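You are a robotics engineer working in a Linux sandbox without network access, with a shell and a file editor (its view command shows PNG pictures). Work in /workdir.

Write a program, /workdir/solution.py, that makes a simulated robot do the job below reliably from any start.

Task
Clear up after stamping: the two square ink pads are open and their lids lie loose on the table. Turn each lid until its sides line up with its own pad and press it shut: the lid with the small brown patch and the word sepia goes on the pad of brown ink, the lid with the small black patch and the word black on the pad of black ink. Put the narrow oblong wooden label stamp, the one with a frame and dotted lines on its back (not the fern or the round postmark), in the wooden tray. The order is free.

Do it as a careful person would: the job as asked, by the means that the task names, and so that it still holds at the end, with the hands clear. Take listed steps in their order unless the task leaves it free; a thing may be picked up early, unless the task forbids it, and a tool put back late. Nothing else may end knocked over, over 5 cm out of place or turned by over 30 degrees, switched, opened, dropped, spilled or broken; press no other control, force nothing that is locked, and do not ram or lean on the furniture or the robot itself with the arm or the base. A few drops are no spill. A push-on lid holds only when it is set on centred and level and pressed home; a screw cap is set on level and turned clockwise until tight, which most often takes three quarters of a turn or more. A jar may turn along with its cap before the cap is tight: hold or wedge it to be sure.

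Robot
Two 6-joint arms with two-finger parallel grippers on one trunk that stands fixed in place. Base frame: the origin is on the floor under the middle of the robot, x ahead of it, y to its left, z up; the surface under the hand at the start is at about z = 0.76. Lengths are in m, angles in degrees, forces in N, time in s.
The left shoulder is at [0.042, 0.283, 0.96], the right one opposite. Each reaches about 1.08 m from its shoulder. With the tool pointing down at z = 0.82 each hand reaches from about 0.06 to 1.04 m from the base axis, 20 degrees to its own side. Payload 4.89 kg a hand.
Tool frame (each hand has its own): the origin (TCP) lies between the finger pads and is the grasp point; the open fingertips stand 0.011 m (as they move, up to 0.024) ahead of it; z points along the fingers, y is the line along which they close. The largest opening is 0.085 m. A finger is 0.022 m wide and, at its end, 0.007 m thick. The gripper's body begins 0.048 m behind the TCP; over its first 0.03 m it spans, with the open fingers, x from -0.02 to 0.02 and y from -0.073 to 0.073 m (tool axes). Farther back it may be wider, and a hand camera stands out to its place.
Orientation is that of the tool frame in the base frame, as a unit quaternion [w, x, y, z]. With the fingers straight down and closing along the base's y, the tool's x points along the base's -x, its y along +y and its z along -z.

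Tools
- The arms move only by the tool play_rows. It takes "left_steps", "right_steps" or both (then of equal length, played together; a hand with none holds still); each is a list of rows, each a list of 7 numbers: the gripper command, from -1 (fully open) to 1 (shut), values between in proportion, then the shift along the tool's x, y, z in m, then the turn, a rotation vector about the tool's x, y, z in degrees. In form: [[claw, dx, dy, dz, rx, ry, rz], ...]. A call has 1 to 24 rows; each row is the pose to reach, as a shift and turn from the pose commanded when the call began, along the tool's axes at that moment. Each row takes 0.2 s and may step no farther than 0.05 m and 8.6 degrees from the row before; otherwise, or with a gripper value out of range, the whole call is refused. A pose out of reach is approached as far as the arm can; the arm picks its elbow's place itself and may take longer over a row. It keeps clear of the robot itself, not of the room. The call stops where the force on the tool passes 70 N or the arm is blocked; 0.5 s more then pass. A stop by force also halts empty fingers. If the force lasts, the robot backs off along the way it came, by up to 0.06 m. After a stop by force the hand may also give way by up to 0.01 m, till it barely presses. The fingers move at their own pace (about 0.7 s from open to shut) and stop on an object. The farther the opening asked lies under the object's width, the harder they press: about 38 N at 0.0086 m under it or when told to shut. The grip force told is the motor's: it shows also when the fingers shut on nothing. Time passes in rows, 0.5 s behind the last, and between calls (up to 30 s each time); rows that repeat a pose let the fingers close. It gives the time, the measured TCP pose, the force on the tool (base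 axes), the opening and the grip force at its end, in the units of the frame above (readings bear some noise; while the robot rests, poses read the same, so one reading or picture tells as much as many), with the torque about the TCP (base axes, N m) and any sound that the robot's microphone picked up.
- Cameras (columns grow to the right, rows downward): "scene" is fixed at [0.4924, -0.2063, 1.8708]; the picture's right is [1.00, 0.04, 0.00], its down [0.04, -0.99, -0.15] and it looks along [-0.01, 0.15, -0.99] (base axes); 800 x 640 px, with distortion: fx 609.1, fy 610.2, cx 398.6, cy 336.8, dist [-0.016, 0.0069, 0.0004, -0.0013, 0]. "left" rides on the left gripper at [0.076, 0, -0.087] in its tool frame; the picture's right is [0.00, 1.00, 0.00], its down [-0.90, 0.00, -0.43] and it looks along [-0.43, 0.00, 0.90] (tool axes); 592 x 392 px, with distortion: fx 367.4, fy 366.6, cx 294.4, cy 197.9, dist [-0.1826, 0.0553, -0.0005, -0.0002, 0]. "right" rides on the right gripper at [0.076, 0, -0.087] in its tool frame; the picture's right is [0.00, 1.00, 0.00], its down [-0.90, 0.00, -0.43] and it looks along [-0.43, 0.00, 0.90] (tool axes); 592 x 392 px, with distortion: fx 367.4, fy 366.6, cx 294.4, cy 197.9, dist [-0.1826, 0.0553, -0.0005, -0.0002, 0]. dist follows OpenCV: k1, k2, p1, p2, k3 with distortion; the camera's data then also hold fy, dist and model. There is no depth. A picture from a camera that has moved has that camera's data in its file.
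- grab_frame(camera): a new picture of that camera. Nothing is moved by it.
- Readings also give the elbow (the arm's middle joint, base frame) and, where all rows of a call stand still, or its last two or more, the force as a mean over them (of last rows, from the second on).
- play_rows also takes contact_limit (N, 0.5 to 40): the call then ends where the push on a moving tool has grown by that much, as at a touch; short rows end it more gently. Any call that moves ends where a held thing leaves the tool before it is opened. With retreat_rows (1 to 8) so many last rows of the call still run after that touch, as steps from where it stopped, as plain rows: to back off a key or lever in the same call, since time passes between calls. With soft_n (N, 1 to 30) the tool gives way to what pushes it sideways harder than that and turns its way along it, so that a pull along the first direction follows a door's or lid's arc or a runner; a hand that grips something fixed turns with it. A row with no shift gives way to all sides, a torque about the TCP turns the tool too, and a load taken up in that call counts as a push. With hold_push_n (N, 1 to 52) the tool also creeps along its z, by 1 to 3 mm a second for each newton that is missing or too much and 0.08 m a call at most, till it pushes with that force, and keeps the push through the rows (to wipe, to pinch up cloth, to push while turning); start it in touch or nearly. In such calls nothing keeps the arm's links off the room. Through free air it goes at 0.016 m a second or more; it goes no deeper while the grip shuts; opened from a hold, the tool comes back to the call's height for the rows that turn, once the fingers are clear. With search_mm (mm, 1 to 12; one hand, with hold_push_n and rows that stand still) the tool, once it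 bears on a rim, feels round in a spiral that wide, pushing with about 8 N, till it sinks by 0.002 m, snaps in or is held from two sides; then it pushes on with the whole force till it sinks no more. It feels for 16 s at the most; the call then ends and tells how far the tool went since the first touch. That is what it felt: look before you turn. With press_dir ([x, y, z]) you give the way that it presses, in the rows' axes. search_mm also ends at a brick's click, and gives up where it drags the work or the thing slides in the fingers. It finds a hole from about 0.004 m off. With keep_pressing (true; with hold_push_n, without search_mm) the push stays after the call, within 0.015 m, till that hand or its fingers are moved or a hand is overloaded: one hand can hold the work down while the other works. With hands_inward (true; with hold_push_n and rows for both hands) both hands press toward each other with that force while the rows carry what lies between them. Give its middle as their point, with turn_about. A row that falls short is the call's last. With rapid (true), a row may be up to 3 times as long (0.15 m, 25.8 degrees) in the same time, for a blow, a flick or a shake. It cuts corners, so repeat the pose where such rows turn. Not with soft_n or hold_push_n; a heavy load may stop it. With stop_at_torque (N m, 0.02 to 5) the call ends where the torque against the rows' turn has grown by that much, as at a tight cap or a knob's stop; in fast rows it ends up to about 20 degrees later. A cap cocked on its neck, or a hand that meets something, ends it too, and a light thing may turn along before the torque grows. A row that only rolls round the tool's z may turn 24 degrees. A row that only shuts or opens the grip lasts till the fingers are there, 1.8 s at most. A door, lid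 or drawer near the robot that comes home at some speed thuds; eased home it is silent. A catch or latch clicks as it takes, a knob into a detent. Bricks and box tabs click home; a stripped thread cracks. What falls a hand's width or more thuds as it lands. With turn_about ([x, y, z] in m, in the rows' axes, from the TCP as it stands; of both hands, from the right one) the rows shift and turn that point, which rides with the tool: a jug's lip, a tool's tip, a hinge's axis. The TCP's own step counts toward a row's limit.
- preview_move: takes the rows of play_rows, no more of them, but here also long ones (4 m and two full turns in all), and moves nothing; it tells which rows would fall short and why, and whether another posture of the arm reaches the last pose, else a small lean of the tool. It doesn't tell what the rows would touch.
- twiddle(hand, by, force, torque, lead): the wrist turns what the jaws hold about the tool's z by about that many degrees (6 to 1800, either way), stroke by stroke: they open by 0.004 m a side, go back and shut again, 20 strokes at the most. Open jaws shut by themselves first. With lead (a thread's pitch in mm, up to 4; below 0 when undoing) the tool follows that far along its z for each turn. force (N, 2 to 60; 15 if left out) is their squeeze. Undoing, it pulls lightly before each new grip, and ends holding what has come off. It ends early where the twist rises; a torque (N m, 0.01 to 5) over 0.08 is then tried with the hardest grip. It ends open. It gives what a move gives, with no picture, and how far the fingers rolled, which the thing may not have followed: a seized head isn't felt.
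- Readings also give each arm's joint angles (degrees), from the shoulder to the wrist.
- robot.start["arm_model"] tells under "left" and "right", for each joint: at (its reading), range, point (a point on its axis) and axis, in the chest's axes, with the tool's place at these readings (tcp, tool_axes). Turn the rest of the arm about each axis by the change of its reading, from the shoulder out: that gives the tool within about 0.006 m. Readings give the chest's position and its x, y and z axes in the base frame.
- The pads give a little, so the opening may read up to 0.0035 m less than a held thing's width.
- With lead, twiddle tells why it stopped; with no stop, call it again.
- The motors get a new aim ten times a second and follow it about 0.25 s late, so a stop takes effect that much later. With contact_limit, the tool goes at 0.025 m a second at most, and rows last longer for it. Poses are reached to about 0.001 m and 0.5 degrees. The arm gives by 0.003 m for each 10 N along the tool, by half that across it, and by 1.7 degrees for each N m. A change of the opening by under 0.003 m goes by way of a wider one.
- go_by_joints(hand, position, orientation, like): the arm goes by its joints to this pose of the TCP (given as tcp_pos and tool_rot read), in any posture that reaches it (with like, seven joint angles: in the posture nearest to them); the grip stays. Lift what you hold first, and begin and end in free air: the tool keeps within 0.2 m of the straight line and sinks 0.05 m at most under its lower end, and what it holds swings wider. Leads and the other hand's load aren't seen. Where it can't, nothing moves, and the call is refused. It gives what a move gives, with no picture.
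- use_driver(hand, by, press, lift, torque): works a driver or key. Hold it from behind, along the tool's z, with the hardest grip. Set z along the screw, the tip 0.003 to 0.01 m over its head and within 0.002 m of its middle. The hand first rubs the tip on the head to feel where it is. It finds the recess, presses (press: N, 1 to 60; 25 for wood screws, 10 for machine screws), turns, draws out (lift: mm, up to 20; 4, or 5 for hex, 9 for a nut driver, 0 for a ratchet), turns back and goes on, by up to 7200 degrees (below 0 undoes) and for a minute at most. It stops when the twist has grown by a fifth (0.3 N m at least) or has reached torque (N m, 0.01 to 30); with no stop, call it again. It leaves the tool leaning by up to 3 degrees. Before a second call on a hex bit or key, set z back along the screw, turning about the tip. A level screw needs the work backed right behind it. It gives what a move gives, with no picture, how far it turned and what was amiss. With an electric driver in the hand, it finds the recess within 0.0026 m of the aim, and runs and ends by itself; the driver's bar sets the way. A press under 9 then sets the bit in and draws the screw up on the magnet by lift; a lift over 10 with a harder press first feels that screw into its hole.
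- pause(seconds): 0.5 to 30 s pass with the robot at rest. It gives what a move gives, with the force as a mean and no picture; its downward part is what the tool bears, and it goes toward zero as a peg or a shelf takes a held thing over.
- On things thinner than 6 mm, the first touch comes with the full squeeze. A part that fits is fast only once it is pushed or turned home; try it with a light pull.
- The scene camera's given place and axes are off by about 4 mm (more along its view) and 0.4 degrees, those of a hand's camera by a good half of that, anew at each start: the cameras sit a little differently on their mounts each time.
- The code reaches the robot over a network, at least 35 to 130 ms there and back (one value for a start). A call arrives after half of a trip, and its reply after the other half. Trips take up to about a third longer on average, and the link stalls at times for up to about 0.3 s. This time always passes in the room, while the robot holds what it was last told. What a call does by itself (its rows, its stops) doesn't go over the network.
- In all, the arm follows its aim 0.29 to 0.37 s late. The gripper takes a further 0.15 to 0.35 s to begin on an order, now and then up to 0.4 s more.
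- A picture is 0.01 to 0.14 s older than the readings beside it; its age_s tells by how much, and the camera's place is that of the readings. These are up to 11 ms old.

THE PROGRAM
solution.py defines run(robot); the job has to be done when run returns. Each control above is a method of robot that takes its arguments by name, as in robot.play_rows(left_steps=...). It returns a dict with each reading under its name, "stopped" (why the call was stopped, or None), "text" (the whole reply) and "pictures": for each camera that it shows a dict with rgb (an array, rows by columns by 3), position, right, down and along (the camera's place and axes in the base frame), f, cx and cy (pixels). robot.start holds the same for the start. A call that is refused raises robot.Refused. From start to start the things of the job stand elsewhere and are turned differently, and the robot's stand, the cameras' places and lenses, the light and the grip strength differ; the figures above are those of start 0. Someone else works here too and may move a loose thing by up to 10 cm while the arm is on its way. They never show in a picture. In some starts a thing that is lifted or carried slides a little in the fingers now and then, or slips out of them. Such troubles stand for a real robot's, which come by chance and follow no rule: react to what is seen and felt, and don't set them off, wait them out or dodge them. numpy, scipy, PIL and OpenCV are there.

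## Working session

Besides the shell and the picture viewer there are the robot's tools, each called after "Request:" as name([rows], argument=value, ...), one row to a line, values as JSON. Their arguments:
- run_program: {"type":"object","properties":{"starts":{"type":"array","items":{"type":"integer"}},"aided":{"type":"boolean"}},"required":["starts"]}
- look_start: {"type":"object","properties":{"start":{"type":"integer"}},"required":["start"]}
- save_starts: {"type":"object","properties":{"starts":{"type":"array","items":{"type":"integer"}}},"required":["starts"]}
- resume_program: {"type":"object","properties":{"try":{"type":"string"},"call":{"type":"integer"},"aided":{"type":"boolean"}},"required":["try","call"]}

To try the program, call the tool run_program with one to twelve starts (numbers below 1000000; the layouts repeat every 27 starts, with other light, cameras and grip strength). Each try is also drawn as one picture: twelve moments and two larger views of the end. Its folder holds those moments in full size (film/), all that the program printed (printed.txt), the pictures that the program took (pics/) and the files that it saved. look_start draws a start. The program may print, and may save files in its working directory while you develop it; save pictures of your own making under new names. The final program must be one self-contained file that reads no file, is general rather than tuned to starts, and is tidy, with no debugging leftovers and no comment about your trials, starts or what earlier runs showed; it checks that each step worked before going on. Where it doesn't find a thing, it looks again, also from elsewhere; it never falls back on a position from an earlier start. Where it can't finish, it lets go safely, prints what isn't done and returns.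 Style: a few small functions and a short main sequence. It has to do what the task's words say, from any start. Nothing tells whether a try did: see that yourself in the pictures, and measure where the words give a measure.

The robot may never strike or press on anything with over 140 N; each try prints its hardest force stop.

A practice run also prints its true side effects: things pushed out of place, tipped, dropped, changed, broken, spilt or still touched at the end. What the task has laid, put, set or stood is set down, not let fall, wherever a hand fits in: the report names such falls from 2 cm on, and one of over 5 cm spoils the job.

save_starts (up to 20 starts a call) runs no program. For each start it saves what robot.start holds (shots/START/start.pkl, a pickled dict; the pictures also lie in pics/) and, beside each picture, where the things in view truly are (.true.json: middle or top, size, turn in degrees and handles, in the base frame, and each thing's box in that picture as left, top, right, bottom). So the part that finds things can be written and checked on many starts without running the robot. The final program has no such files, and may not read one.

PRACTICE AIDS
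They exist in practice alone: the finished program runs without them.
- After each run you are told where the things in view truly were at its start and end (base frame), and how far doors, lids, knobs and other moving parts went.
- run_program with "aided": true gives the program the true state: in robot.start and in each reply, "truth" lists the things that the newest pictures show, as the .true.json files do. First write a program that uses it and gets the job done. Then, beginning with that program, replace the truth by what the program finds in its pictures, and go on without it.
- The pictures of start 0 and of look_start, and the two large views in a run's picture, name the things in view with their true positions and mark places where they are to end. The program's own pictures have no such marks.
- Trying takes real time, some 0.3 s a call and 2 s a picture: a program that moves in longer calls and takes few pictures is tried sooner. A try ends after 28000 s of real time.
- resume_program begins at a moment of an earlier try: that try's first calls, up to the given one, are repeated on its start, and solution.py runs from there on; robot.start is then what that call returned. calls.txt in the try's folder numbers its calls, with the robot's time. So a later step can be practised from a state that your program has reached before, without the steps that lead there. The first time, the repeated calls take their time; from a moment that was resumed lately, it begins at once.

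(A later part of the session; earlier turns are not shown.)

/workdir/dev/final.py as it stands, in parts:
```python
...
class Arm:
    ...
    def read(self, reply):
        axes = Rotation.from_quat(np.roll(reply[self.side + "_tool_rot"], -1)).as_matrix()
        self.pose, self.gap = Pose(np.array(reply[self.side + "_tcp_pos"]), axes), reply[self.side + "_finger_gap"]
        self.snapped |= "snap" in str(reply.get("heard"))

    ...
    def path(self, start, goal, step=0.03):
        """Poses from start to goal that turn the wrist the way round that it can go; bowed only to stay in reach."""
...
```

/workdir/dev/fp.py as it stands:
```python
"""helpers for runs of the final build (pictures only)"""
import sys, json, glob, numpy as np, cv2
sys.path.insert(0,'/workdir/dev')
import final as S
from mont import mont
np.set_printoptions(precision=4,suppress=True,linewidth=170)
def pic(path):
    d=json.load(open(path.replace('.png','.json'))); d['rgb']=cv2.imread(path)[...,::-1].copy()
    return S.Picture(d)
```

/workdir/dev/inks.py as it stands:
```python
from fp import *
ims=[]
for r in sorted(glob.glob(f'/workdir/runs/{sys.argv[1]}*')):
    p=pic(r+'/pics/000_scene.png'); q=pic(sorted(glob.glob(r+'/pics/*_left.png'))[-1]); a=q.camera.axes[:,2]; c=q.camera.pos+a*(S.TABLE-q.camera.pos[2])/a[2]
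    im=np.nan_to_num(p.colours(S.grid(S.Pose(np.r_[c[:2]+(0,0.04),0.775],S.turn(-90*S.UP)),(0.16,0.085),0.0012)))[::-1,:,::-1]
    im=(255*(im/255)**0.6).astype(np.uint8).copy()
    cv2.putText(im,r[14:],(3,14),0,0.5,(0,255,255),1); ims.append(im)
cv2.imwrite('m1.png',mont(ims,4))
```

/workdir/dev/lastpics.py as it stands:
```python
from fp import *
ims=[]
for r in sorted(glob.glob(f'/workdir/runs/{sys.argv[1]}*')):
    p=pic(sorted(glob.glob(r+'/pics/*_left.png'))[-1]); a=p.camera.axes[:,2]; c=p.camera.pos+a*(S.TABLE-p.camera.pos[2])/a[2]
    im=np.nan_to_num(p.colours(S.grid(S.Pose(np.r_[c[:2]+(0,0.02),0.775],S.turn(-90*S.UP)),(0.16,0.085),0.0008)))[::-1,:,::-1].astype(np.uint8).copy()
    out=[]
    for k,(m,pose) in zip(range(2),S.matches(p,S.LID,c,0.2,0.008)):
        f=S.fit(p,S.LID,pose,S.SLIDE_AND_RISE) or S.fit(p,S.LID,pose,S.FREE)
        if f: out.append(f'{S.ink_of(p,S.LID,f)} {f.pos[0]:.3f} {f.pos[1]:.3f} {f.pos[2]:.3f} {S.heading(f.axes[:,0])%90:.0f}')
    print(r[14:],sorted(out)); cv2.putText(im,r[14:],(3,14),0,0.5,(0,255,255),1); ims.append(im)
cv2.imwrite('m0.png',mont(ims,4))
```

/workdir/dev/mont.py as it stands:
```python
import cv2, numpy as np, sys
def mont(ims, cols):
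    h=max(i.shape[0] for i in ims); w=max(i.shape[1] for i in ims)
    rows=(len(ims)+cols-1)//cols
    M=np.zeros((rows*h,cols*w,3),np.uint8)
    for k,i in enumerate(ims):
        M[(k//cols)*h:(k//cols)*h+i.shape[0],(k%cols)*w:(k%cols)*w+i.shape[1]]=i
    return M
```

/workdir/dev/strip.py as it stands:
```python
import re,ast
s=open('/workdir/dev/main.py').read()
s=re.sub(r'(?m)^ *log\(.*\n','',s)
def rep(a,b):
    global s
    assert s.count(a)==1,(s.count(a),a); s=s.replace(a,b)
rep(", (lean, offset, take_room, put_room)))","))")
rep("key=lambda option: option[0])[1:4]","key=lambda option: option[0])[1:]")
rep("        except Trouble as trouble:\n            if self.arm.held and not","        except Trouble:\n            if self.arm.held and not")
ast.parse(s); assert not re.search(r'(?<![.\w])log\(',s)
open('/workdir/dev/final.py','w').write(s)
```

View /workdir/dev/m1.png

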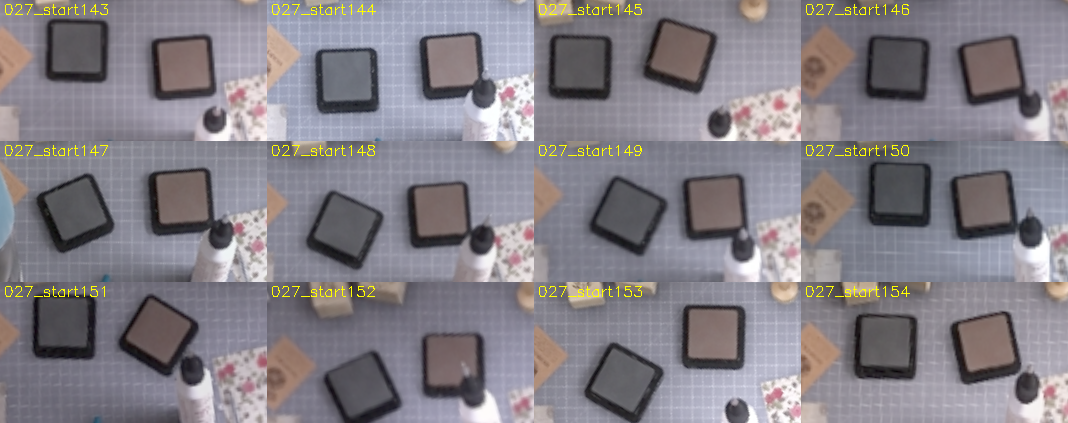

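```bash
cd /workdir/dev; cat > retries.py <<'E'
from fp import *
import os
ims=[]
spec={143:[189],151:[176],152:[151],149:[220],148:[214,244]}
for st,ns in spec.items():
    r=f'/workdir/runs/027_start{st}'
    fs=[f for f in sorted(glob.glob(r+'/pics/*_left.png'))]
    idx={int(os.path.basename(f)[:3]):k for k,f in enumerate(fs)}
    calls=open(r+'/calls.txt').read().splitlines()
    for n in ns:
        k=idx[n]
        for f in (fs[k],fs[k+1],fs[k+2]):
            im=cv2.resize(cv2.imread(f),None,fx=0.5,fy=0.5,interpolation=cv2.INTER_AREA); cv2.putText(im,f'{st} {os.path.basename(f)}',(3,14),0,0.5,(0,255,255),1); ims.append(im)
        print(st,n,os.path.basename(fs[k+1]))
cv2.imwrite('m0.png',mont(ims,6))
ims=[]
spec={145:[43],148:[38],149:[37],152:[38]}
for st,ns in spec.items():
    r=f'/workdir/runs/027_start{st}'
    fs=[f for f in sorted(glob.glob(r+'/pics/*_right.png'))]
    idx={int(os.path.basename(f)[:3]):k for k,f in enumerate(fs)}
    for n in ns:
        k=idx[n]
        for f in (fs[k],fs[k+1],fs[k+2]):
            im=cv2.resize(cv2.imread(f),None,fx=0.5,fy=0.5,interpolation=cv2.INTER_AREA); cv2.putText(im,f'{st} {os.path.basename(f)}',(3,14),0,0.5,(0,255,255),1); ims.append(im)
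cv2.imwrite('m1.png',mont(ims,6))
E
python retries.py
```

```text
143 189 201_left.png
151 176 187_left.png
152 151 166_left.png
149 220 227_left.png
148 214 230_left.png
148 244 254_left.png
```

View /workdir/dev/m0.png

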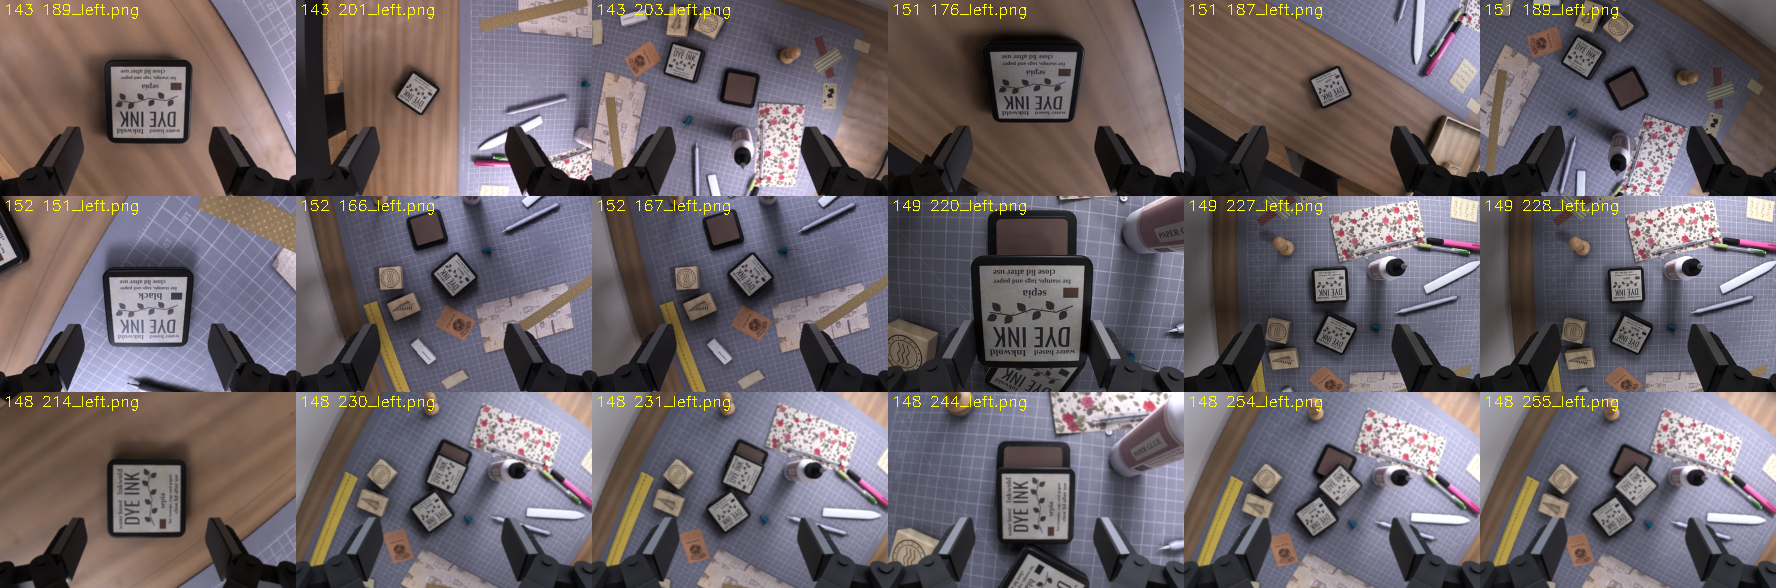

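View /workdir/dev/m1.png

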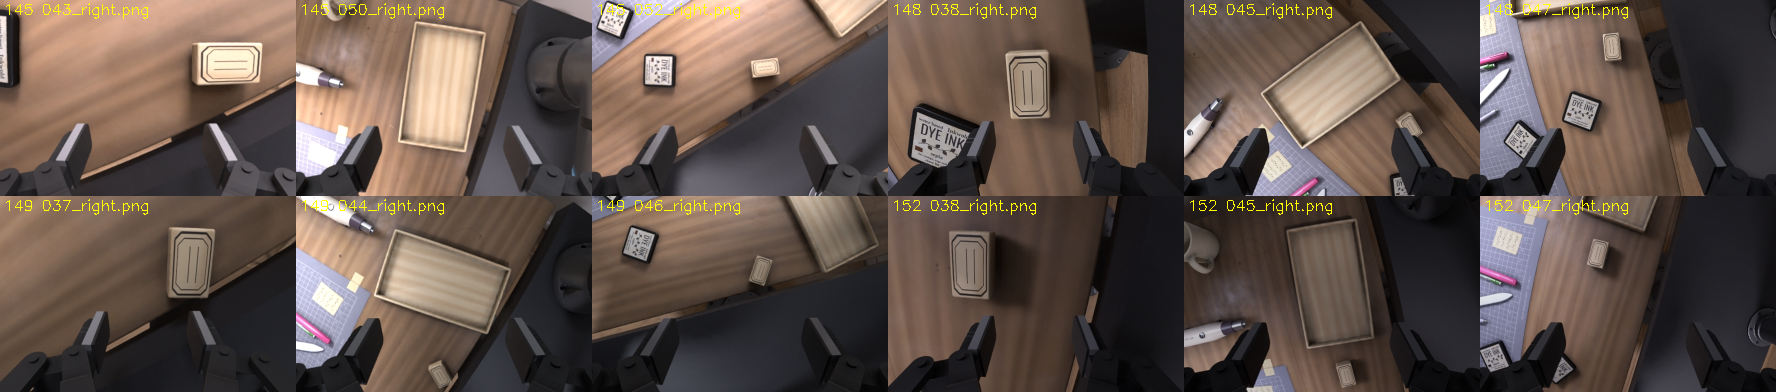

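```bash
cd /workdir; python - <<'E'
import glob,os
spec={143:[189],151:[176],152:[151],149:[220],148:[214,244]}
for st,ns in spec.items():
    r=f'runs/027_start{st}'
    pics=[os.path.basename(f)[:-4] for f in sorted(glob.glob(r+'/pics/*.png')) if not os.path.basename(f).startswith('000')]
    calls=[l.split() for l in open(r+'/calls.txt')]
    grabs=[k for k,c in enumerate(calls) if 'grab' in c[3]]
    print(st,len(pics),len(grabs))
    for n in ns:
        k=pics.index(f'{n}_left')
        print('  ',n,[(c[0],c[1],c[3][:4]) for c in calls[grabs[k]:grabs[k+1]+1]])
E
```

```text
143 80 80
   189 [('161', '293.2', 'grab'), ('162', '294.5', 'play'), ('163', '297.8', 'play'), ('164', '299.4', 'play'), ('165', '304.5', 'play'), ('166', '305.9', 'play'), ('167', '307.8', 'play'), ('168', '309.1', 'play'), ('169', '310.8', 'play'), ('170', '312.4', 'play'), ('171', '314.0', 'play'), ('172', '314.0', 'grab')]
151 75 75
   176 [('150', '283.2', 'grab'), ('151', '284.4', 'play'), ('152', '287.8', 'play'), ('153', '289.3', 'play'), ('154', '293.6', 'play'), ('155', '294.4', 'play'), ('156', '295.8', 'play'), ('157', '297.7', 'play'), ('158', '299.7', 'play'), ('159', '302.3', 'play'), ('160', '302.4', 'grab')]
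152 81 81
   151 [('129', '234.7', 'grab'), ('130', '235.8', 'play'), ('131', '239.1', 'play'), ('132', '240.7', 'play'), ('133', '242.1', 'play'), ('134', '243.3', 'play'), ('135', '246.6', 'play'), ('136', '247.6', 'play'), ('137', '248.8', 'play'), ('138', '250.0', 'play'), ('139', '251.9', 'play'), ('140', '253.5', 'play'), ('141', '256.4', 'play'), ('142', '256.5', 'grab')]
149 81 81
   220 [('193', '356.4', 'grab'), ('194', '358.2', 'play'), ('195', '359.2', 'play'), ('196', '360.5', 'play'), ('197', '362.5', 'play'), ('198', '364.2', 'play'), ('199', '365.8', 'play'), ('200', '365.9', 'grab')]
148 87 87
   214 [('186', '352.5', 'grab'), ('187', '353.9', 'play'), ('188', '357.2', 'play'), ('189', '358.9', 'play'), ('190', '363.1', 'play'), ('191', '364.4', 'play'), ('192', '369.1', 'play'), ('193', '370.6', 'play'), ('194', '371.9', 'play'), ('195', '373.1', 'play'), ('196', '373.9', 'play'), ('197', '375.2', 'play'), ('198', '377.1', 'play'), ('199', '378.6', 'play'), ('200', '380.3', 'play'), ('201', '380.4', 'grab')]
   244 [('214', '398.6', 'grab'), ('215', '399.8', 'play'), ('216', '403.1', 'play'), ('217', '404.6', 'play'), ('218', '405.9', 'play'), ('219', '406.9', 'play'), ('220', '408.2', 'play'), ('221', '410.1', 'play'), ('222', '411.8', 'play'), ('223', '413.9', 'play'), ('224', '414.0', 'grab')]
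```

```bash
cd /workdir; cp solution.py dev/final_027.py; cat > solution.py <<'E'
def run(robot):
    s = robot.start
    print({k: s.get(k) for k in ("time_s", "stopped", "heard", "left_tcp_pos", "left_finger_gap", "left_grasp_force", "left_ft_force")})
E
```

```text
(no output)
```

Request:
resume_program(try="027_start143", call=167)

```text
start 143: the program ran to its end; ended at 307 s after 0 calls; force stops 0; side effects: none; picture: runs/028_start143/film.png
truly, at the start (base frame, m): label rubber stamp middle [0.421, 0.013, 0.772], turned -43.0 degrees; paper tray top [0.341, -0.35, 0.764], turned -8.0 degrees; ink pad middle [0.919, 0.168, 0.769], turned -92.0 degrees; ink pad middle [0.898, 0.038, 0.769], turned -85.0 degrees; heat tool power key middle [0.648, -0.33, 0.805], slid to -0.0 (shut 0.0, open 0.002); heat tool middle [0.656, -0.33, 0.782], turned 180.0 degrees; music paper slip middle [0.585, -0.14, 0.763]; pen cap middle [0.666, -0.06, 0.768], turned 87.0 degrees; mechanical pencil middle [0.649, -0.045, 0.768], turned -5.0 degrees; felt pen middle [0.602, -0.056, 0.77], turned 87.0 degrees; rose patterned paper middle [0.791, -0.082, 0.763]; clear ballpoint pen middle [0.773, -0.048, 0.766], turned 15.0 degrees; dotted paper strip middle [0.669, 0.291, 0.763]; glue bottle middle [0.8, 0.007, 0.845], turned -90.0 degrees; bone folder middle [0.614, 0.015, 0.765], turned -155.0 degrees; ink pad lid middle [0.56, 0.15, 0.768], turned -55.0 degrees
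truly, at the end (base frame, m): label rubber stamp middle [0.341, -0.352, 0.776], turned -99.0 degrees; paper tray top [0.341, -0.35, 0.764], turned -8.0 degrees; ink pad middle [0.919, 0.168, 0.769], turned -92.0 degrees; ink pad middle [0.898, 0.038, 0.769], turned -85.0 degrees; ink pad lid middle [0.399, 0.11, 0.766], turned -123.0 degrees; bone folder middle [0.614, 0.015, 0.765], turned -155.0 degrees; felt pen middle [0.602, -0.056, 0.77], turned 87.0 degrees; scoring stylus middle [0.676, 0.081, 0.767], turned -167.0 degrees; mechanical pencil middle [0.649, -0.045, 0.768], turned -5.0 degrees; pen cap middle [0.666, -0.06, 0.768], turned 87.0 degrees; music paper slip middle [0.585, -0.14, 0.763]; dotted paper strip middle [0.669, 0.291, 0.763]; glue stopper pin middle [0.787, 0.133, 0.771], turned -102.0 degrees; mug middle [0.6, -0.51, 0.807], turned 110.0 degrees; catalogue page middle [0.741, 0.299, 0.763]; glue bottle middle [0.8, 0.007, 0.845], turned -90.0 degrees
truly, parts that move: heat tool power key slides from 0 (shut) to 2 (open) mm: -0 at the start, -0 to -0 on the way, -0 at the end; punch lever turns from 0 (shut) to 17 (open) degrees: -0 at the start, -0 to -0 on the way, -0 at the end
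{'time_s': 306.9, 'stopped': 'stopped in row 7 (left hand): the held thing left the tool; the commanded pose is now the measured one', 'heard': None, 'left_tcp_pos': [0.4569, 0.1029, 0.8557], 'left_finger_gap': 0.0604, 'left_grasp_force': 0.0, 'left_ft_force': [0.2, 0.2, -1.2]}
```

Request:
resume_program(try="027_start148", call=196)

```text
start 148: the program ran to its end; ended at 374 s after 0 calls; force stops 0; side effects: sepia pad/cap is still touched; picture: runs/029_start148/film.png
truly, at the start (base frame, m): label rubber stamp middle [0.289, 0.047, 0.772], turned 77.0 degrees; paper tray top [0.358, -0.229, 0.765], turned 80.0 degrees; ink pad middle [0.879, 0.103, 0.769], turned 156.0 degrees; ink pad middle [0.898, -0.012, 0.769], turned -85.0 degrees; heat tool power key middle [0.648, -0.38, 0.805], slid to -0.0 (shut 0.0, open 0.002); heat tool middle [0.656, -0.38, 0.782], turned 180.0 degrees; ink pad lid middle [0.56, 0.1, 0.768], turned -55.0 degrees; dotted paper strip middle [0.669, 0.241, 0.763]; ink pad lid middle [0.4, 0.07, 0.766], turned -125.0 degrees; music paper slip middle [0.585, -0.19, 0.763]; pen cap middle [0.666, -0.11, 0.768], turned 87.0 degrees; rose patterned paper middle [0.791, -0.132, 0.763]; catalogue page middle [0.741, 0.249, 0.763]; clear ballpoint pen middle [0.773, -0.098, 0.766], turned 15.0 degrees; scoring stylus middle [0.676, 0.031, 0.767], turned -167.0 degrees; mechanical pencil middle [0.648, -0.095, 0.768], turned -5.0 degrees
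truly, at the end (base frame, m): label rubber stamp middle [0.364, -0.23, 0.778], turned 171.0 degrees; paper tray top [0.358, -0.229, 0.765], turned 80.0 degrees; ink pad middle [0.878, 0.102, 0.769], turned 155.0 degrees; ink pad middle [0.898, -0.012, 0.769], turned -85.0 degrees; ink pad lid middle [0.894, 0.028, 0.842], turned 4.0 degrees; ink pad lid middle [0.878, 0.102, 0.775], turned 156.0 degrees; glue bottle middle [0.8, -0.043, 0.845], turned -90.0 degrees; glue stopper pin middle [0.787, 0.083, 0.771], turned -102.0 degrees; fern rubber stamp middle [1.0, 0.15, 0.774], turned -82.0 degrees; foam ink dauber middle [0.99, -0.09, 0.798], turned -90.0 degrees; kraft trade card middle [0.904, 0.217, 0.763]; clear ballpoint pen middle [0.773, -0.098, 0.766], turned 15.0 degrees; rose patterned paper middle [0.791, -0.132, 0.763]; scoring stylus middle [0.676, 0.031, 0.767], turned -167.0 degrees; eraser middle [0.99, 0.26, 0.768], turned -65.0 degrees; catalogue page middle [0.741, 0.249, 0.763]
truly, parts that move: heat tool power key slides from 0 (shut) to 2 (open) mm: -0 at the start, -0 to -0 on the way, -0 at the end; punch lever turns from 0 (shut) to 17 (open) degrees: -0 at the start, -0 to -0 on the way, -0 at the end
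{'time_s': 373.5, 'stopped': None, 'heard': None, 'left_tcp_pos': [0.893, 0.0489, 0.864], 'left_finger_gap': 0.0735, 'left_grasp_force': 32.7, 'left_ft_force': [-0.2, 0.4, 0.5]}
```

```bash
cd /workdir; grep -n "def attempt" -A 12 dev/main.py
```

```text
807:def attempt(job, description):
808-    for _ in range(10):
809-        try:
810-            return job()
811-        except Trouble as trouble:
812-            complaint = trouble
813-            log("TROUBLE", trouble)
814-    print(f"Not done: {description} ({complaint}).")
815-
816-
817-def run(robot):
818-    left, right = Arm(robot, "left"), Arm(robot, "right")
819-    for arm in (left, right):
```

```bash
cd /workdir; python - <<'E'
s=open('dev/main.py').read()
s=s.replace('''            complaint = trouble
            log("TROUBLE", trouble)
    print(f"Not done: {description} ({complaint}).")
''','''            print(f"Trouble with {description}: {trouble}.")
            log("TROUBLE", trouble)
    print(f"Not done: {description}.")
''')
open('dev/main.py','w').write(s)
E
cp dev/main.py dev/main_030.py; python dev/strip.py; cp dev/final.py solution.py; diff dev/final_027.py solution.py; python -c "import solution"
```

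```text
794,795c794,795
<             complaint = trouble
<     print(f"Not done: {description} ({complaint}).")
---
>             print(f"Trouble with {description}: {trouble}.")
>     print(f"Not done: {description}.")
```

Request:
run_program(starts=[155,156,159,160,161,162,163,164,165,166,184,185])

```text
start 155: the program ran to its end; ended at 331 s after 179 calls; force stops 0; side effects: none; picture: runs/030_start155/film.png
truly, at the start (base frame, m): label rubber stamp middle [0.204, -0.026, 0.772], turned -127.0 degrees; paper tray top [0.284, -0.308, 0.764], turned 162.0 degrees; ink pad middle [0.852, 0.152, 0.769], turned 10.0 degrees; ink pad middle [0.864, 0.048, 0.769], turned -96.0 degrees; ink pad lid middle [0.51, 0.15, 0.768], turned -55.0 degrees; heat tool power key middle [0.598, -0.33, 0.805], slid to -0.0 (shut 0.0, open 0.002); music paper slip middle [0.535, -0.14, 0.763]; dotted paper strip middle [0.619, 0.291, 0.763]; heat tool middle [0.606, -0.33, 0.782], turned 180.0 degrees; felt pen middle [0.552, -0.056, 0.77], turned 87.0 degrees; scoring stylus middle [0.626, 0.081, 0.767], turned -167.0 degrees; catalogue page middle [0.691, 0.299, 0.763]; pen cap middle [0.616, -0.06, 0.768], turned 87.0 degrees; mechanical pencil middle [0.599, -0.045, 0.768], turned -5.0 degrees; glue stopper pin middle [0.737, 0.133, 0.771], turned -102.0 degrees; bone folder middle [0.564, 0.015, 0.765], turned -155.0 degrees
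truly, at the end (base frame, m): label rubber stamp middle [0.305, -0.263, 0.776], turned 162.0 degrees; paper tray top [0.284, -0.308, 0.764], turned 162.0 degrees; ink pad middle [0.853, 0.152, 0.769], turned 10.0 degrees; ink pad middle [0.864, 0.048, 0.769], turned -95.0 degrees; mug middle [0.55, -0.51, 0.807], turned 110.0 degrees; heat tool power key middle [0.598, -0.33, 0.805], slid to -0.0 (shut 0.0, open 0.002); punch lever middle [0.519, 0.78, 0.834], turned to -0.0 degrees (shut 0.0, open 17.0); floral pocket blank middle [0.55, 0.635, 0.762]; heat tool middle [0.606, -0.33, 0.782], turned 180.0 degrees; wooden tray middle [0.284, -0.308, 0.771], turned 162.0 degrees; lever tag punch middle [0.545, 0.78, 0.788], turned -90.0 degrees; kraft tag middle [0.69, 0.625, 0.763]; music paper slip middle [0.535, -0.14, 0.763]
truly, parts that move: heat tool power key slides from 0 (shut) to 2 (open) mm: -0 at the start, -0 to -0 on the way, -0 at the end; punch lever turns from 0 (shut) to 17 (open) degrees: -0 at the start, -0 to -0 on the way, -0 at the end

start 156: the program ran to its end; ended at 326 s after 175 calls; force stops 0; side effects: none; picture: runs/030_start156/film.png
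truly, at the start (base frame, m): label rubber stamp middle [0.404, -0.211, 0.772], turned -158.0 degrees; paper tray top [0.335, -0.347, 0.764], turned -80.0 degrees; ink pad middle [0.901, 0.166, 0.769], turned 132.0 degrees; ink pad middle [0.881, 0.042, 0.769], turned -81.0 degrees; catalogue page middle [0.74, 0.299, 0.763]; dotted paper strip middle [0.669, 0.291, 0.763]; heat tool power key middle [0.648, -0.33, 0.805], slid to -0.0 (shut 0.0, open 0.002); glue stopper pin middle [0.787, 0.133, 0.771], turned -102.0 degrees; heat tool middle [0.656, -0.33, 0.782], turned 180.0 degrees; ink pad lid middle [0.56, 0.15, 0.768], turned -55.0 degrees; kraft trade card middle [0.904, 0.267, 0.763]; scoring stylus middle [0.676, 0.081, 0.767], turned -167.0 degrees; music paper slip middle [0.585, -0.14, 0.763]; mug middle [0.6, -0.51, 0.807], turned 110.0 degrees; glue bottle middle [0.8, 0.007, 0.845], turned -90.0 degrees; paper hinge middle [0.94, 0.4, 0.763]
truly, at the end (base frame, m): label rubber stamp middle [0.335, -0.346, 0.776], turned 99.0 degrees; paper tray top [0.335, -0.347, 0.764], turned -80.0 degrees; ink pad middle [0.902, 0.165, 0.769], turned 132.0 degrees; ink pad middle [0.88, 0.042, 0.769], turned -81.0 degrees; mug middle [0.6, -0.51, 0.807], turned 110.0 degrees; wooden tray middle [0.335, -0.347, 0.771], turned -80.0 degrees; heat tool power key middle [0.648, -0.33, 0.805], slid to -0.0 (shut 0.0, open 0.002); punch lever middle [0.569, 0.78, 0.834], turned to -0.0 degrees (shut 0.0, open 17.0); floral pocket blank middle [0.6, 0.635, 0.762]; heat tool middle [0.656, -0.33, 0.782], turned 180.0 degrees; lever tag punch middle [0.595, 0.78, 0.788], turned -90.0 degrees
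truly, parts that move: heat tool power key slides from 0 (shut) to 2 (open) mm: -0 at the start, -0 to -0 on the way, -0 at the end; punch lever turns from 0 (shut) to 17 (open) degrees: -0 at the start, -0 to -0 on the way, -0 at the end

start 159: the program ran to its end; ended at 419 s after 218 calls; force stops 0; side effects: none; picture: runs/030_start159/film.png
truly, at the start (base frame, m): label rubber stamp middle [0.244, 0.162, 0.772], turned 178.0 degrees; paper tray top [0.33, -0.166, 0.764], turned 26.0 degrees; ink pad middle [0.845, 0.169, 0.769], turned 24.0 degrees; ink pad middle [0.84, 0.049, 0.769], turned 103.0 degrees; heat tool power key middle [0.598, -0.33, 0.805], slid to -0.0 (shut 0.0, open 0.002); dotted paper strip middle [0.619, 0.291, 0.763]; heat tool middle [0.606, -0.33, 0.782], turned 180.0 degrees; pen cap middle [0.616, -0.06, 0.768], turned 87.0 degrees; music paper slip middle [0.535, -0.14, 0.763]; glue bottle middle [0.75, 0.007, 0.845], turned -90.0 degrees; rose patterned paper middle [0.741, -0.082, 0.763]; clear ballpoint pen middle [0.723, -0.048, 0.766], turned 15.0 degrees; mechanical pencil middle [0.599, -0.045, 0.768], turned -5.0 degrees; catalogue page middle [0.691, 0.299, 0.763]; felt pen middle [0.552, -0.056, 0.77], turned 87.0 degrees; ink pad lid middle [0.51, 0.15, 0.768], turned -55.0 degrees
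truly, at the end (base frame, m): label rubber stamp middle [0.332, -0.163, 0.776], turned 26.0 degrees; paper tray top [0.33, -0.166, 0.764], turned 26.0 degrees; ink pad middle [0.846, 0.168, 0.769], turned 25.0 degrees; ink pad middle [0.84, 0.047, 0.769], turned 103.0 degrees; mug middle [0.55, -0.51, 0.807], turned 110.0 degrees; heat tool power key middle [0.598, -0.33, 0.805], slid to -0.0 (shut 0.0, open 0.002); punch lever middle [0.519, 0.78, 0.834], turned to -0.0 degrees (shut 0.0, open 17.0); floral pocket blank middle [0.55, 0.635, 0.762]; heat tool middle [0.606, -0.33, 0.782], turned 180.0 degrees; lever tag punch middle [0.545, 0.78, 0.788], turned -90.0 degrees; kraft tag middle [0.69, 0.625, 0.763]; wooden tray middle [0.33, -0.166, 0.771], turned 26.0 degrees; music paper slip middle [0.535, -0.14, 0.763]
truly, parts that move: heat tool power key slides from 0 (shut) to 2 (open) mm: -0 at the start, -0 to -0 on the way, -0 at the end; punch lever turns from 0 (shut) to 17 (open) degrees: -0 at the start, -0 to -0 on the way, -0 at the end
Trouble with putting the label stamp in the tray: the label stamp has been moved.

start 160: the program ran to its end; ended at 576 s after 307 calls; force stops 0; side effects: none; picture: runs/030_start160/film.png
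truly, at the start (base frame, m): label rubber stamp middle [0.356, -0.054, 0.772], turned -172.0 degrees; paper tray top [0.304, -0.284, 0.764], turned 167.0 degrees; ink pad middle [0.892, 0.155, 0.769], turned -64.0 degrees; ink pad middle [0.898, 0.038, 0.769], turned -85.0 degrees; dotted paper strip middle [0.669, 0.291, 0.763]; heat tool power key middle [0.648, -0.33, 0.805], slid to -0.0 (shut 0.0, open 0.002); ink pad lid middle [0.56, 0.15, 0.768], turned -55.0 degrees; catalogue page middle [0.741, 0.299, 0.763]; music paper slip middle [0.585, -0.14, 0.763]; heat tool middle [0.656, -0.33, 0.782], turned 180.0 degrees; felt pen middle [0.602, -0.056, 0.77], turned 87.0 degrees; pen cap middle [0.666, -0.06, 0.768], turned 87.0 degrees; scoring stylus middle [0.676, 0.081, 0.767], turned -167.0 degrees; mechanical pencil middle [0.649, -0.045, 0.768], turned -5.0 degrees; glue stopper pin middle [0.787, 0.133, 0.771], turned -102.0 degrees; bone folder middle [0.614, 0.015, 0.765], turned -155.0 degrees
truly, at the end (base frame, m): label rubber stamp middle [0.308, -0.285, 0.776], turned -15.0 degrees; paper tray top [0.304, -0.284, 0.764], turned 167.0 degrees; ink pad middle [0.893, 0.154, 0.769], turned -64.0 degrees; ink pad middle [0.898, 0.038, 0.769], turned -85.0 degrees; mug middle [0.6, -0.51, 0.807], turned 110.0 degrees; heat tool power key middle [0.648, -0.33, 0.805], slid to -0.0 (shut 0.0, open 0.002); floral pocket blank middle [0.6, 0.635, 0.762]; wooden tray middle [0.304, -0.284, 0.771], turned 167.0 degrees; heat tool middle [0.656, -0.33, 0.782], turned 180.0 degrees
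truly, parts that move: heat tool power key slides from 0 (shut) to 2 (open) mm: -0 at the start, -0 to -0 on the way, -0 at the end
Trouble with putting the label stamp in the tray: the label stamp has been moved.
Trouble with shutting the pad of black ink: it slipped out of the fingers.
Trouble with shutting the pad of brown ink: it slipped out of the fingers.
Trouble with shutting the pad of brown ink: it slipped out of the fingers.

start 161: the program ran to its end; ended at 324 s after 176 calls; force stops 0; side effects: none; picture: runs/030_start161/film.png
truly, at the start (base frame, m): label rubber stamp middle [0.386, -0.076, 0.772], turned 116.0 degrees; paper tray top [0.338, -0.325, 0.764], turned 62.0 degrees; ink pad middle [0.919, 0.218, 0.769], turned -92.0 degrees; ink pad middle [0.886, 0.11, 0.769], turned 7.0 degrees; dotted paper strip middle [0.669, 0.341, 0.763]; catalogue page middle [0.741, 0.349, 0.763]; ink pad lid middle [0.56, 0.2, 0.768], turned -55.0 degrees; music paper slip middle [0.585, -0.09, 0.763]; heat tool power key middle [0.648, -0.28, 0.805], slid to -0.0 (shut 0.0, open 0.002); felt pen middle [0.602, -0.006, 0.77], turned 87.0 degrees; glue stopper pin middle [0.787, 0.183, 0.771], turned -102.0 degrees; scoring stylus middle [0.676, 0.131, 0.767], turned -167.0 degrees; heat tool middle [0.656, -0.28, 0.782], turned 180.0 degrees; mechanical pencil middle [0.649, 0.005, 0.768], turned -5.0 degrees; pen cap middle [0.666, -0.01, 0.768], turned 87.0 degrees; kraft trade card middle [0.904, 0.317, 0.763]
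truly, at the end (base frame, m): label rubber stamp middle [0.341, -0.327, 0.776], turned -27.0 degrees; paper tray top [0.338, -0.325, 0.764], turned 62.0 degrees; ink pad middle [0.919, 0.217, 0.769], turned -92.0 degrees; ink pad middle [0.885, 0.11, 0.769], turned 7.0 degrees; mug middle [0.6, -0.46, 0.807], turned 110.0 degrees; wooden tray middle [0.338, -0.325, 0.771], turned 62.0 degrees; heat tool power key middle [0.648, -0.28, 0.805], slid to -0.0 (shut 0.0, open 0.002); punch lever middle [0.569, 0.83, 0.834], turned to -0.0 degrees (shut 0.0, open 17.0); floral pocket blank middle [0.6, 0.685, 0.762]; heat tool middle [0.656, -0.28, 0.782], turned 180.0 degrees
truly, parts that move: heat tool power key slides from 0 (shut) to 2 (open) mm: -0 at the start, -0 to -0 on the way, -0 at the end; punch lever turns from 0 (shut) to 17 (open) degrees: -0 at the start, -0 to -0 on the way, -0 at the end

start 162: the program ran to its end; ended at 353 s after 178 calls; force stops 0; side effects: none; picture: runs/030_start162/film.png
truly, at the start (base frame, m): label rubber stamp middle [0.332, -0.13, 0.772], turned 1.0 degrees; paper tray top [0.355, -0.319, 0.764], turned -142.0 degrees; ink pad middle [0.919, 0.118, 0.769], turned -92.0 degrees; ink pad middle [0.875, 0.013, 0.769], turned 98.0 degrees; dotted paper strip middle [0.669, 0.241, 0.763]; ink pad lid middle [0.56, 0.1, 0.768], turned -55.0 degrees; heat tool power key middle [0.648, -0.38, 0.805], slid to -0.0 (shut 0.0, open 0.002); music paper slip middle [0.585, -0.19, 0.763]; heat tool middle [0.656, -0.38, 0.782], turned 180.0 degrees; catalogue page middle [0.741, 0.249, 0.763]; pen cap middle [0.666, -0.11, 0.768], turned 87.0 degrees; felt pen middle [0.602, -0.106, 0.77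], turned 87.0 degrees; mechanical pencil middle [0.648, -0.095, 0.768], turned -5.0 degrees; ink pad lid middle [0.4, 0.07, 0.766], turned -125.0 degrees; clear ballpoint pen middle [0.773, -0.098, 0.766], turned 15.0 degrees; rose patterned paper middle [0.791, -0.132, 0.763]
truly, at the end (base frame, m): label rubber stamp middle [0.356, -0.321, 0.776], turned 36.0 degrees; paper tray top [0.355, -0.319, 0.764], turned -142.0 degrees; ink pad middle [0.918, 0.118, 0.769], turned -92.0 degrees; ink pad middle [0.877, 0.012, 0.769], turned 98.0 degrees; heat tool power key middle [0.648, -0.38, 0.805], slid to -0.0 (shut 0.0, open 0.002); wooden tray middle [0.355, -0.319, 0.771], turned -142.0 degrees; mug middle [0.6, -0.56, 0.807], turned 110.0 degrees; floral pocket blank middle [0.6, 0.585, 0.762]; heat tool middle [0.656, -0.38, 0.782], turned 180.0 degrees; music paper slip middle [0.585, -0.19, 0.763]
truly, parts that move: heat tool power key slides from 0 (shut) to 2 (open) mm: -0 at the start, -0 to -0 on the way, -0 at the end

start 163: the program ran to its end; ended at 343 s after 184 calls; force stops 0; side effects: none; picture: runs/030_start163/film.png
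truly, at the start (base frame, m): label rubber stamp middle [0.387, -0.074, 0.772], turned -138.0 degrees; paper tray top [0.347, -0.371, 0.764], turned -25.0 degrees; ink pad middle [0.881, 0.093, 0.769], turned -83.0 degrees; ink pad middle [0.898, -0.011, 0.769], turned -85.0 degrees; heat tool power key middle [0.648, -0.38, 0.805], slid to -0.0 (shut 0.0, open 0.002); music paper slip middle [0.585, -0.19, 0.763]; heat tool middle [0.656, -0.38, 0.782], turned 180.0 degrees; ink pad lid middle [0.56, 0.1, 0.768], turned -55.0 degrees; wooden tray middle [0.347, -0.371, 0.771], turned -25.0 degrees; dotted paper strip middle [0.669, 0.241, 0.763]; felt pen middle [0.602, -0.106, 0.77], turned 87.0 degrees; scoring stylus middle [0.676, 0.031, 0.767], turned -167.0 degrees; catalogue page middle [0.74, 0.249, 0.763]; pen cap middle [0.666, -0.11, 0.768], turned 87.0 degrees; mechanical pencil middle [0.649, -0.094, 0.768], turned -5.0 degrees; mug middle [0.6, -0.56, 0.807], turned 110.0 degrees
truly, at the end (base frame, m): label rubber stamp middle [0.346, -0.37, 0.776], turned 156.0 degrees; paper tray top [0.347, -0.371, 0.764], turned -25.0 degrees; ink pad middle [0.883, 0.091, 0.769], turned -81.0 degrees; ink pad middle [0.898, -0.011, 0.769], turned -85.0 degrees; punch lever middle [0.569, 0.73, 0.834], turned to -0.0 degrees (shut 0.0, open 17.0); wooden tray middle [0.347, -0.371, 0.771], turned -25.0 degrees; heat tool power key middle [0.648, -0.38, 0.805], slid to -0.0 (shut 0.0, open 0.002); mug middle [0.6, -0.56, 0.807], turned 110.0 degrees; floral pocket blank middle [0.6, 0.585, 0.762]; heat tool middle [0.656, -0.38, 0.782], turned 180.0 degrees; lever tag punch middle [0.595, 0.73, 0.788], turned -90.0 degrees; music paper slip middle [0.585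, -0.19, 0.763]
truly, parts that move: heat tool power key slides from 0 (shut) to 2 (open) mm: -0 at the start, -0 to -0 on the way, -0 at the end; punch lever turns from 0 (shut) to 17 (open) degrees: -0 at the start, -0 to -0 on the way, -0 at the end

start 164: the program ran to its end; ended at 376 s after 198 calls; force stops 0; side effects: none; picture: runs/030_start164/film.png
truly, at the start (base frame, m): label rubber stamp middle [0.352, -0.026, 0.772], turned -71.0 degrees; paper tray top [0.333, -0.478, 0.764], turned 17.0 degrees; ink pad middle [0.851, 0.14, 0.769], turned -8.0 degrees; ink pad middle [0.823, 0.032, 0.769], turned -177.0 degrees; heat tool power key middle [0.598, -0.33, 0.805], slid to -0.0 (shut 0.0, open 0.002); music paper slip middle [0.535, -0.14, 0.763]; heat tool middle [0.606, -0.33, 0.782], turned 180.0 degrees; felt pen middle [0.552, -0.056, 0.77], turned 87.0 degrees; pen cap middle [0.616, -0.06, 0.768], turned 87.0 degrees; mechanical pencil middle [0.599, -0.045, 0.768], turned -5.0 degrees; dotted paper strip middle [0.619, 0.291, 0.763]; catalogue page middle [0.691, 0.299, 0.763]; bone folder middle [0.564, 0.015, 0.765], turned -155.0 degrees; glue stopper pin middle [0.737, 0.133, 0.771], turned -102.0 degrees; clear ballpoint pen middle [0.723, -0.048, 0.766], turned 15.0 degrees; rose patterned paper middle [0.741, -0.082, 0.763]
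truly, at the end (base frame, m): label rubber stamp middle [0.336, -0.478, 0.776], turned -162.0 degrees; paper tray top [0.333, -0.478, 0.764], turned 17.0 degrees; ink pad middle [0.85, 0.139, 0.769], turned -8.0 degrees; ink pad middle [0.824, 0.032, 0.769], turned -177.0 degrees; mug middle [0.55, -0.51, 0.807], turned 110.0 degrees; heat tool power key middle [0.598, -0.33, 0.805], slid to -0.0 (shut 0.0, open 0.002); wooden tray middle [0.333, -0.478, 0.771], turned 17.0 degrees; floral pocket blank middle [0.55, 0.635, 0.762]; heat tool middle [0.606, -0.33, 0.782], turned 180.0 degrees; lever tag punch middle [0.545, 0.78, 0.788], turned -90.0 degrees; kraft tag middle [0.69, 0.625, 0.763]; music paper slip middle [0.535, -0.14, 0.763]
truly, parts that move: heat tool power key slides from 0 (shut) to 2 (open) mm: -0 at the start, -0 to -0 on the way, -0 at the end

start 165: the program ran to its end; ended at 351 s after 182 calls; force stops 0; side effects: none; picture: runs/030_start165/film.png
truly, at the start (base frame, m): label rubber stamp middle [0.354, -0.018, 0.772], turned 138.0 degrees; paper tray top [0.352, -0.359, 0.764], turned 50.0 degrees; ink pad middle [0.919, 0.168, 0.769], turned -92.0 degrees; ink pad middle [0.889, 0.062, 0.769], turned 80.0 degrees; heat tool power key middle [0.648, -0.33, 0.805], slid to -0.0 (shut 0.0, open 0.002); music paper slip middle [0.585, -0.14, 0.763]; dotted paper strip middle [0.669, 0.291, 0.763]; ink pad lid middle [0.56, 0.15, 0.768], turned -55.0 degrees; heat tool middle [0.656, -0.33, 0.782], turned 180.0 degrees; catalogue page middle [0.741, 0.299, 0.763]; felt pen middle [0.602, -0.056, 0.77], turned 87.0 degrees; scoring stylus middle [0.676, 0.081, 0.767], turned -167.0 degrees; mechanical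 pencil middle [0.649, -0.045, 0.768], turned -5.0 degrees; pen cap middle [0.666, -0.06, 0.768], turned 87.0 degrees; wooden tray middle [0.352, -0.359, 0.771], turned 50.0 degrees; glue stopper pin middle [0.787, 0.133, 0.771], turned -102.0 degrees
truly, at the end (base frame, m): label rubber stamp middle [0.355, -0.359, 0.776], turned 51.0 degrees; paper tray top [0.352, -0.359, 0.764], turned 50.0 degrees; ink pad middle [0.919, 0.167, 0.769], turned -92.0 degrees; ink pad middle [0.888, 0.062, 0.769], turned 80.0 degrees; mug middle [0.6, -0.51, 0.807], turned 110.0 degrees; wooden tray middle [0.352, -0.359, 0.771], turned 50.0 degrees; heat tool power key middle [0.648, -0.33, 0.805], slid to -0.0 (shut 0.0, open 0.002); punch lever middle [0.569, 0.78, 0.834], turned to -0.0 degrees (shut 0.0, open 17.0); floral pocket blank middle [0.6, 0.635, 0.762]; heat tool middle [0.656, -0.33, 0.782], turned 180.0 degrees; lever tag punch middle [0.595, 0.78, 0.788], turned -90.0 degrees
truly, parts that move: heat tool power key slides from 0 (shut) to 2 (open) mm: -0 at the start, -0 to -0 on the way, -0 at the end; punch lever turns from 0 (shut) to 17 (open) degrees: -0 at the start, -0 to -0 on the way, -0 at the end

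start 166: the program ran to its end; ended at 339 s after 182 calls; force stops 0; side effects: none; picture: runs/030_start166/film.png
truly, at the start (base frame, m): label rubber stamp middle [0.344, -0.106, 0.772], turned -136.0 degrees; paper tray top [0.326, -0.465, 0.764], turned -55.0 degrees; ink pad middle [0.854, 0.166, 0.769], turned -114.0 degrees; ink pad middle [0.867, 0.045, 0.769], turned 32.0 degrees; dotted paper strip middle [0.619, 0.291, 0.763]; catalogue page middle [0.691, 0.299, 0.763]; ink pad lid middle [0.51, 0.15, 0.768], turned -55.0 degrees; scoring stylus middle [0.626, 0.081, 0.767], turned -167.0 degrees; glue stopper pin middle [0.737, 0.133, 0.771], turned -102.0 degrees; heat tool power key middle [0.598, -0.33, 0.805], slid to -0.0 (shut 0.0, open 0.002); heat tool middle [0.606, -0.33, 0.782], turned 180.0 degrees; glue bottle middle [0.75, 0.007, 0.845], turned -90.0 degrees; bone folder middle [0.564, 0.015, 0.765], turned -155.0 degrees; kraft trade card middle [0.854, 0.267, 0.763]; music paper slip middle [0.535, -0.14, 0.763]; mechanical pencil middle [0.599, -0.045, 0.768], turned -5.0 degrees
truly, at the end (base frame, m): label rubber stamp middle [0.326, -0.473, 0.776], turned -144.0 degrees; paper tray top [0.326, -0.465, 0.764], turned -55.0 degrees; ink pad middle [0.854, 0.166, 0.769], turned -114.0 degrees; ink pad middle [0.869, 0.044, 0.769], turned 32.0 degrees; mug middle [0.55, -0.51, 0.807], turned 110.0 degrees; heat tool power key middle [0.598, -0.33, 0.805], slid to -0.0 (shut 0.0, open 0.002); punch lever middle [0.519, 0.78, 0.834], turned to -0.0 degrees (shut 0.0, open 17.0); wooden tray middle [0.326, -0.465, 0.771], turned -55.0 degrees; floral pocket blank middle [0.55, 0.635, 0.762]; heat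 tool middle [0.606, -0.33, 0.782], turned 180.0 degrees; lever tag punch middle [0.545, 0.78, 0.788], turned -90.0 degrees; kraft tag middle [0.69, 0.625, 0.763]; music paper slip middle [0.535, -0.14, 0.763]
truly, parts that move: heat tool power key slides from 0 (shut) to 2 (open) mm: -0 at the start, -0 to -0 on the way, -0 at the end; punch lever turns from 0 (shut) to 17 (open) degrees: -0 at the start, -0 to -0 on the way, -0 at the end

start 184: the program ran to its end; ended at 354 s after 185 calls; force stops 0; side effects: none; picture: runs/030_start184/film.png
truly, at the start (base frame, m): label rubber stamp middle [0.4, -0.078, 0.772], turned -82.0 degrees; paper tray top [0.343, -0.449, 0.764], turned -92.0 degrees; ink pad middle [0.84, 0.166, 0.769], turned -121.0 degrees; ink pad middle [0.834, 0.034, 0.769], turned -179.0 degrees; heat tool power key middle [0.598, -0.33, 0.805], slid to -0.0 (shut 0.0, open 0.002); catalogue page middle [0.69, 0.299, 0.763]; dotted paper strip middle [0.619, 0.291, 0.763]; heat tool middle [0.606, -0.33, 0.782], turned 180.0 degrees; music paper slip middle [0.535, -0.14, 0.763]; glue stopper pin middle [0.737, 0.133, 0.771], turned -102.0 degrees; kraft trade card middle [0.854, 0.267, 0.763]; scoring stylus middle [0.626, 0.081, 0.767], turned -167.0 degrees; felt pen middle [0.552, -0.056, 0.77], turned 87.0 degrees; paper hinge middle [0.89, 0.4, 0.763]; ink pad lid middle [0.51, 0.15, 0.768], turned -55.0 degrees; mug middle [0.55, -0.51, 0.807], turned 110.0 degrees
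truly, at the end (base frame, m): label rubber stamp middle [0.347, -0.449, 0.776], turned 87.0 degrees; paper tray top [0.343, -0.449, 0.764], turned -92.0 degrees; ink pad middle [0.84, 0.165, 0.769], turned -121.0 degrees; ink pad middle [0.835, 0.034, 0.769], turned -179.0 degrees; mug middle [0.55, -0.51, 0.807], turned 110.0 degrees; heat tool power key middle [0.598, -0.33, 0.805], slid to -0.0 (shut 0.0, open 0.002); wooden tray middle [0.343, -0.449, 0.771], turned -92.0 degrees; floral pocket blank middle [0.55, 0.635, 0.762]; heat tool middle [0.606, -0.33, 0.782], turned 180.0 degrees; kraft tag middle [0.69, 0.625, 0.763]; music paper slip middle [0.535, -0.14, 0.763]
truly, parts that move: heat tool power key slides from 0 (shut) to 2 (open) mm: -0 at the start, -0 to -0 on the way, -0 at the end

start 185: the program ran to its end; ended at 347 s after 178 calls; force stops 0; side effects: none; picture: runs/030_start185/film.png
truly, at the start (base frame, m): label rubber stamp middle [0.355, 0.001, 0.772], turned 2.0 degrees; paper tray top [0.362, -0.343, 0.764], turned 18.0 degrees; ink pad middle [0.919, 0.168, 0.769], turned -92.0 degrees; ink pad middle [0.893, 0.046, 0.769], turned 121.0 degrees; heat tool power key middle [0.648, -0.33, 0.805], slid to -0.0 (shut 0.0, open 0.002); heat tool middle [0.656, -0.33, 0.782], turned 180.0 degrees; music paper slip middle [0.585, -0.14, 0.763]; dotted paper strip middle [0.669, 0.291, 0.763]; mug middle [0.6, -0.51, 0.807], turned 110.0 degrees; catalogue page middle [0.741, 0.299, 0.763]; pen cap middle [0.666, -0.06, 0.768], turned 87.0 degrees; felt pen middle [0.602, -0.056, 0.77], turned 87.0 degrees; ink pad lid middle [0.56, 0.15, 0.768], turned -55.0 degrees; mechanical pencil middle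 [0.649, -0.045, 0.768], turned -5.0 degrees; wooden tray middle [0.362, -0.343, 0.771], turned 18.0 degrees; rose patterned paper middle [0.791, -0.082, 0.763]
truly, at the end (base frame, m): label rubber stamp middle [0.361, -0.345, 0.776], turned 108.0 degrees; paper tray top [0.362, -0.343, 0.764], turned 18.0 degrees; ink pad middle [0.919, 0.167, 0.769], turned -92.0 degrees; ink pad middle [0.894, 0.045, 0.769], turned 121.0 degrees; mug middle [0.6, -0.51, 0.807], turned 110.0 degrees; wooden tray middle [0.362, -0.343, 0.771], turned 18.0 degrees; heat tool power key middle [0.648, -0.33, 0.805], slid to -0.0 (shut 0.0, open 0.002); punch lever middle [0.569, 0.78, 0.834], turned to -0.0 degrees (shut 0.0, open 17.0); floral pocket blank middle [0.6, 0.635, 0.762]; heat tool middle [0.656, -0.33, 0.782], turned 180.0 degrees; lever tag punch middle [0.595, 0.78, 0.788], turned -90.0 degrees
truly, parts that move: heat tool power key slides from 0 (shut) to 2 (open) mm: -0 at the start, -0 to -0 on the way, -0 at the end; punch lever turns from 0 (shut) to 17 (open) degrees: -0 at the start, -0 to -0 on the way, -0 at the end
```

```bash
cd /workdir/dev; python lastpics.py 030; python inks.py 030; python - <<'E'
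import cv2,numpy as np
a,b=cv2.imread('m0.png'),cv2.imread('m1.png')
b=cv2.resize(b,(a.shape[1],int(b.shape[0]*a.shape[1]/b.shape[1])))
cv2.imwrite('m2.png',np.vstack([a,b]))
E
```

```text
030_start155 ['black 0.852 0.152 0.776 10', 'brown 0.863 0.047 0.776 84']
030_start156 ['black 0.906 0.163 0.777 43', 'brown 0.884 0.039 0.777 9']
030_start159 ['black 0.842 0.167 0.782 25', 'brown 0.837 0.047 0.783 13']
030_start160 ['black 0.892 0.152 0.784 26', 'brown 0.898 0.037 0.783 5']
030_start161 ['black 0.919 0.218 0.779 88', 'brown 0.885 0.111 0.779 6']
030_start162 ['black 0.917 0.115 0.786 88', 'brown 0.877 0.010 0.785 8']
030_start163 ['black 0.882 0.092 0.786 6', 'brown 0.898 -0.010 0.785 4']
030_start164 ['black 0.850 0.138 0.782 81', 'brown 0.824 0.032 0.782 3']
030_start165 ['black 0.918 0.166 0.785 88', 'brown 0.887 0.061 0.785 80']
030_start166 ['black 0.856 0.168 0.783 65', 'brown 0.871 0.047 0.782 32']
030_start184 ['black 0.839 0.166 0.786 59', 'brown 0.833 0.035 0.785 1']
030_start185 ['black 0.913 0.170 0.783 89', 'brown 0.888 0.048 0.782 31']
```

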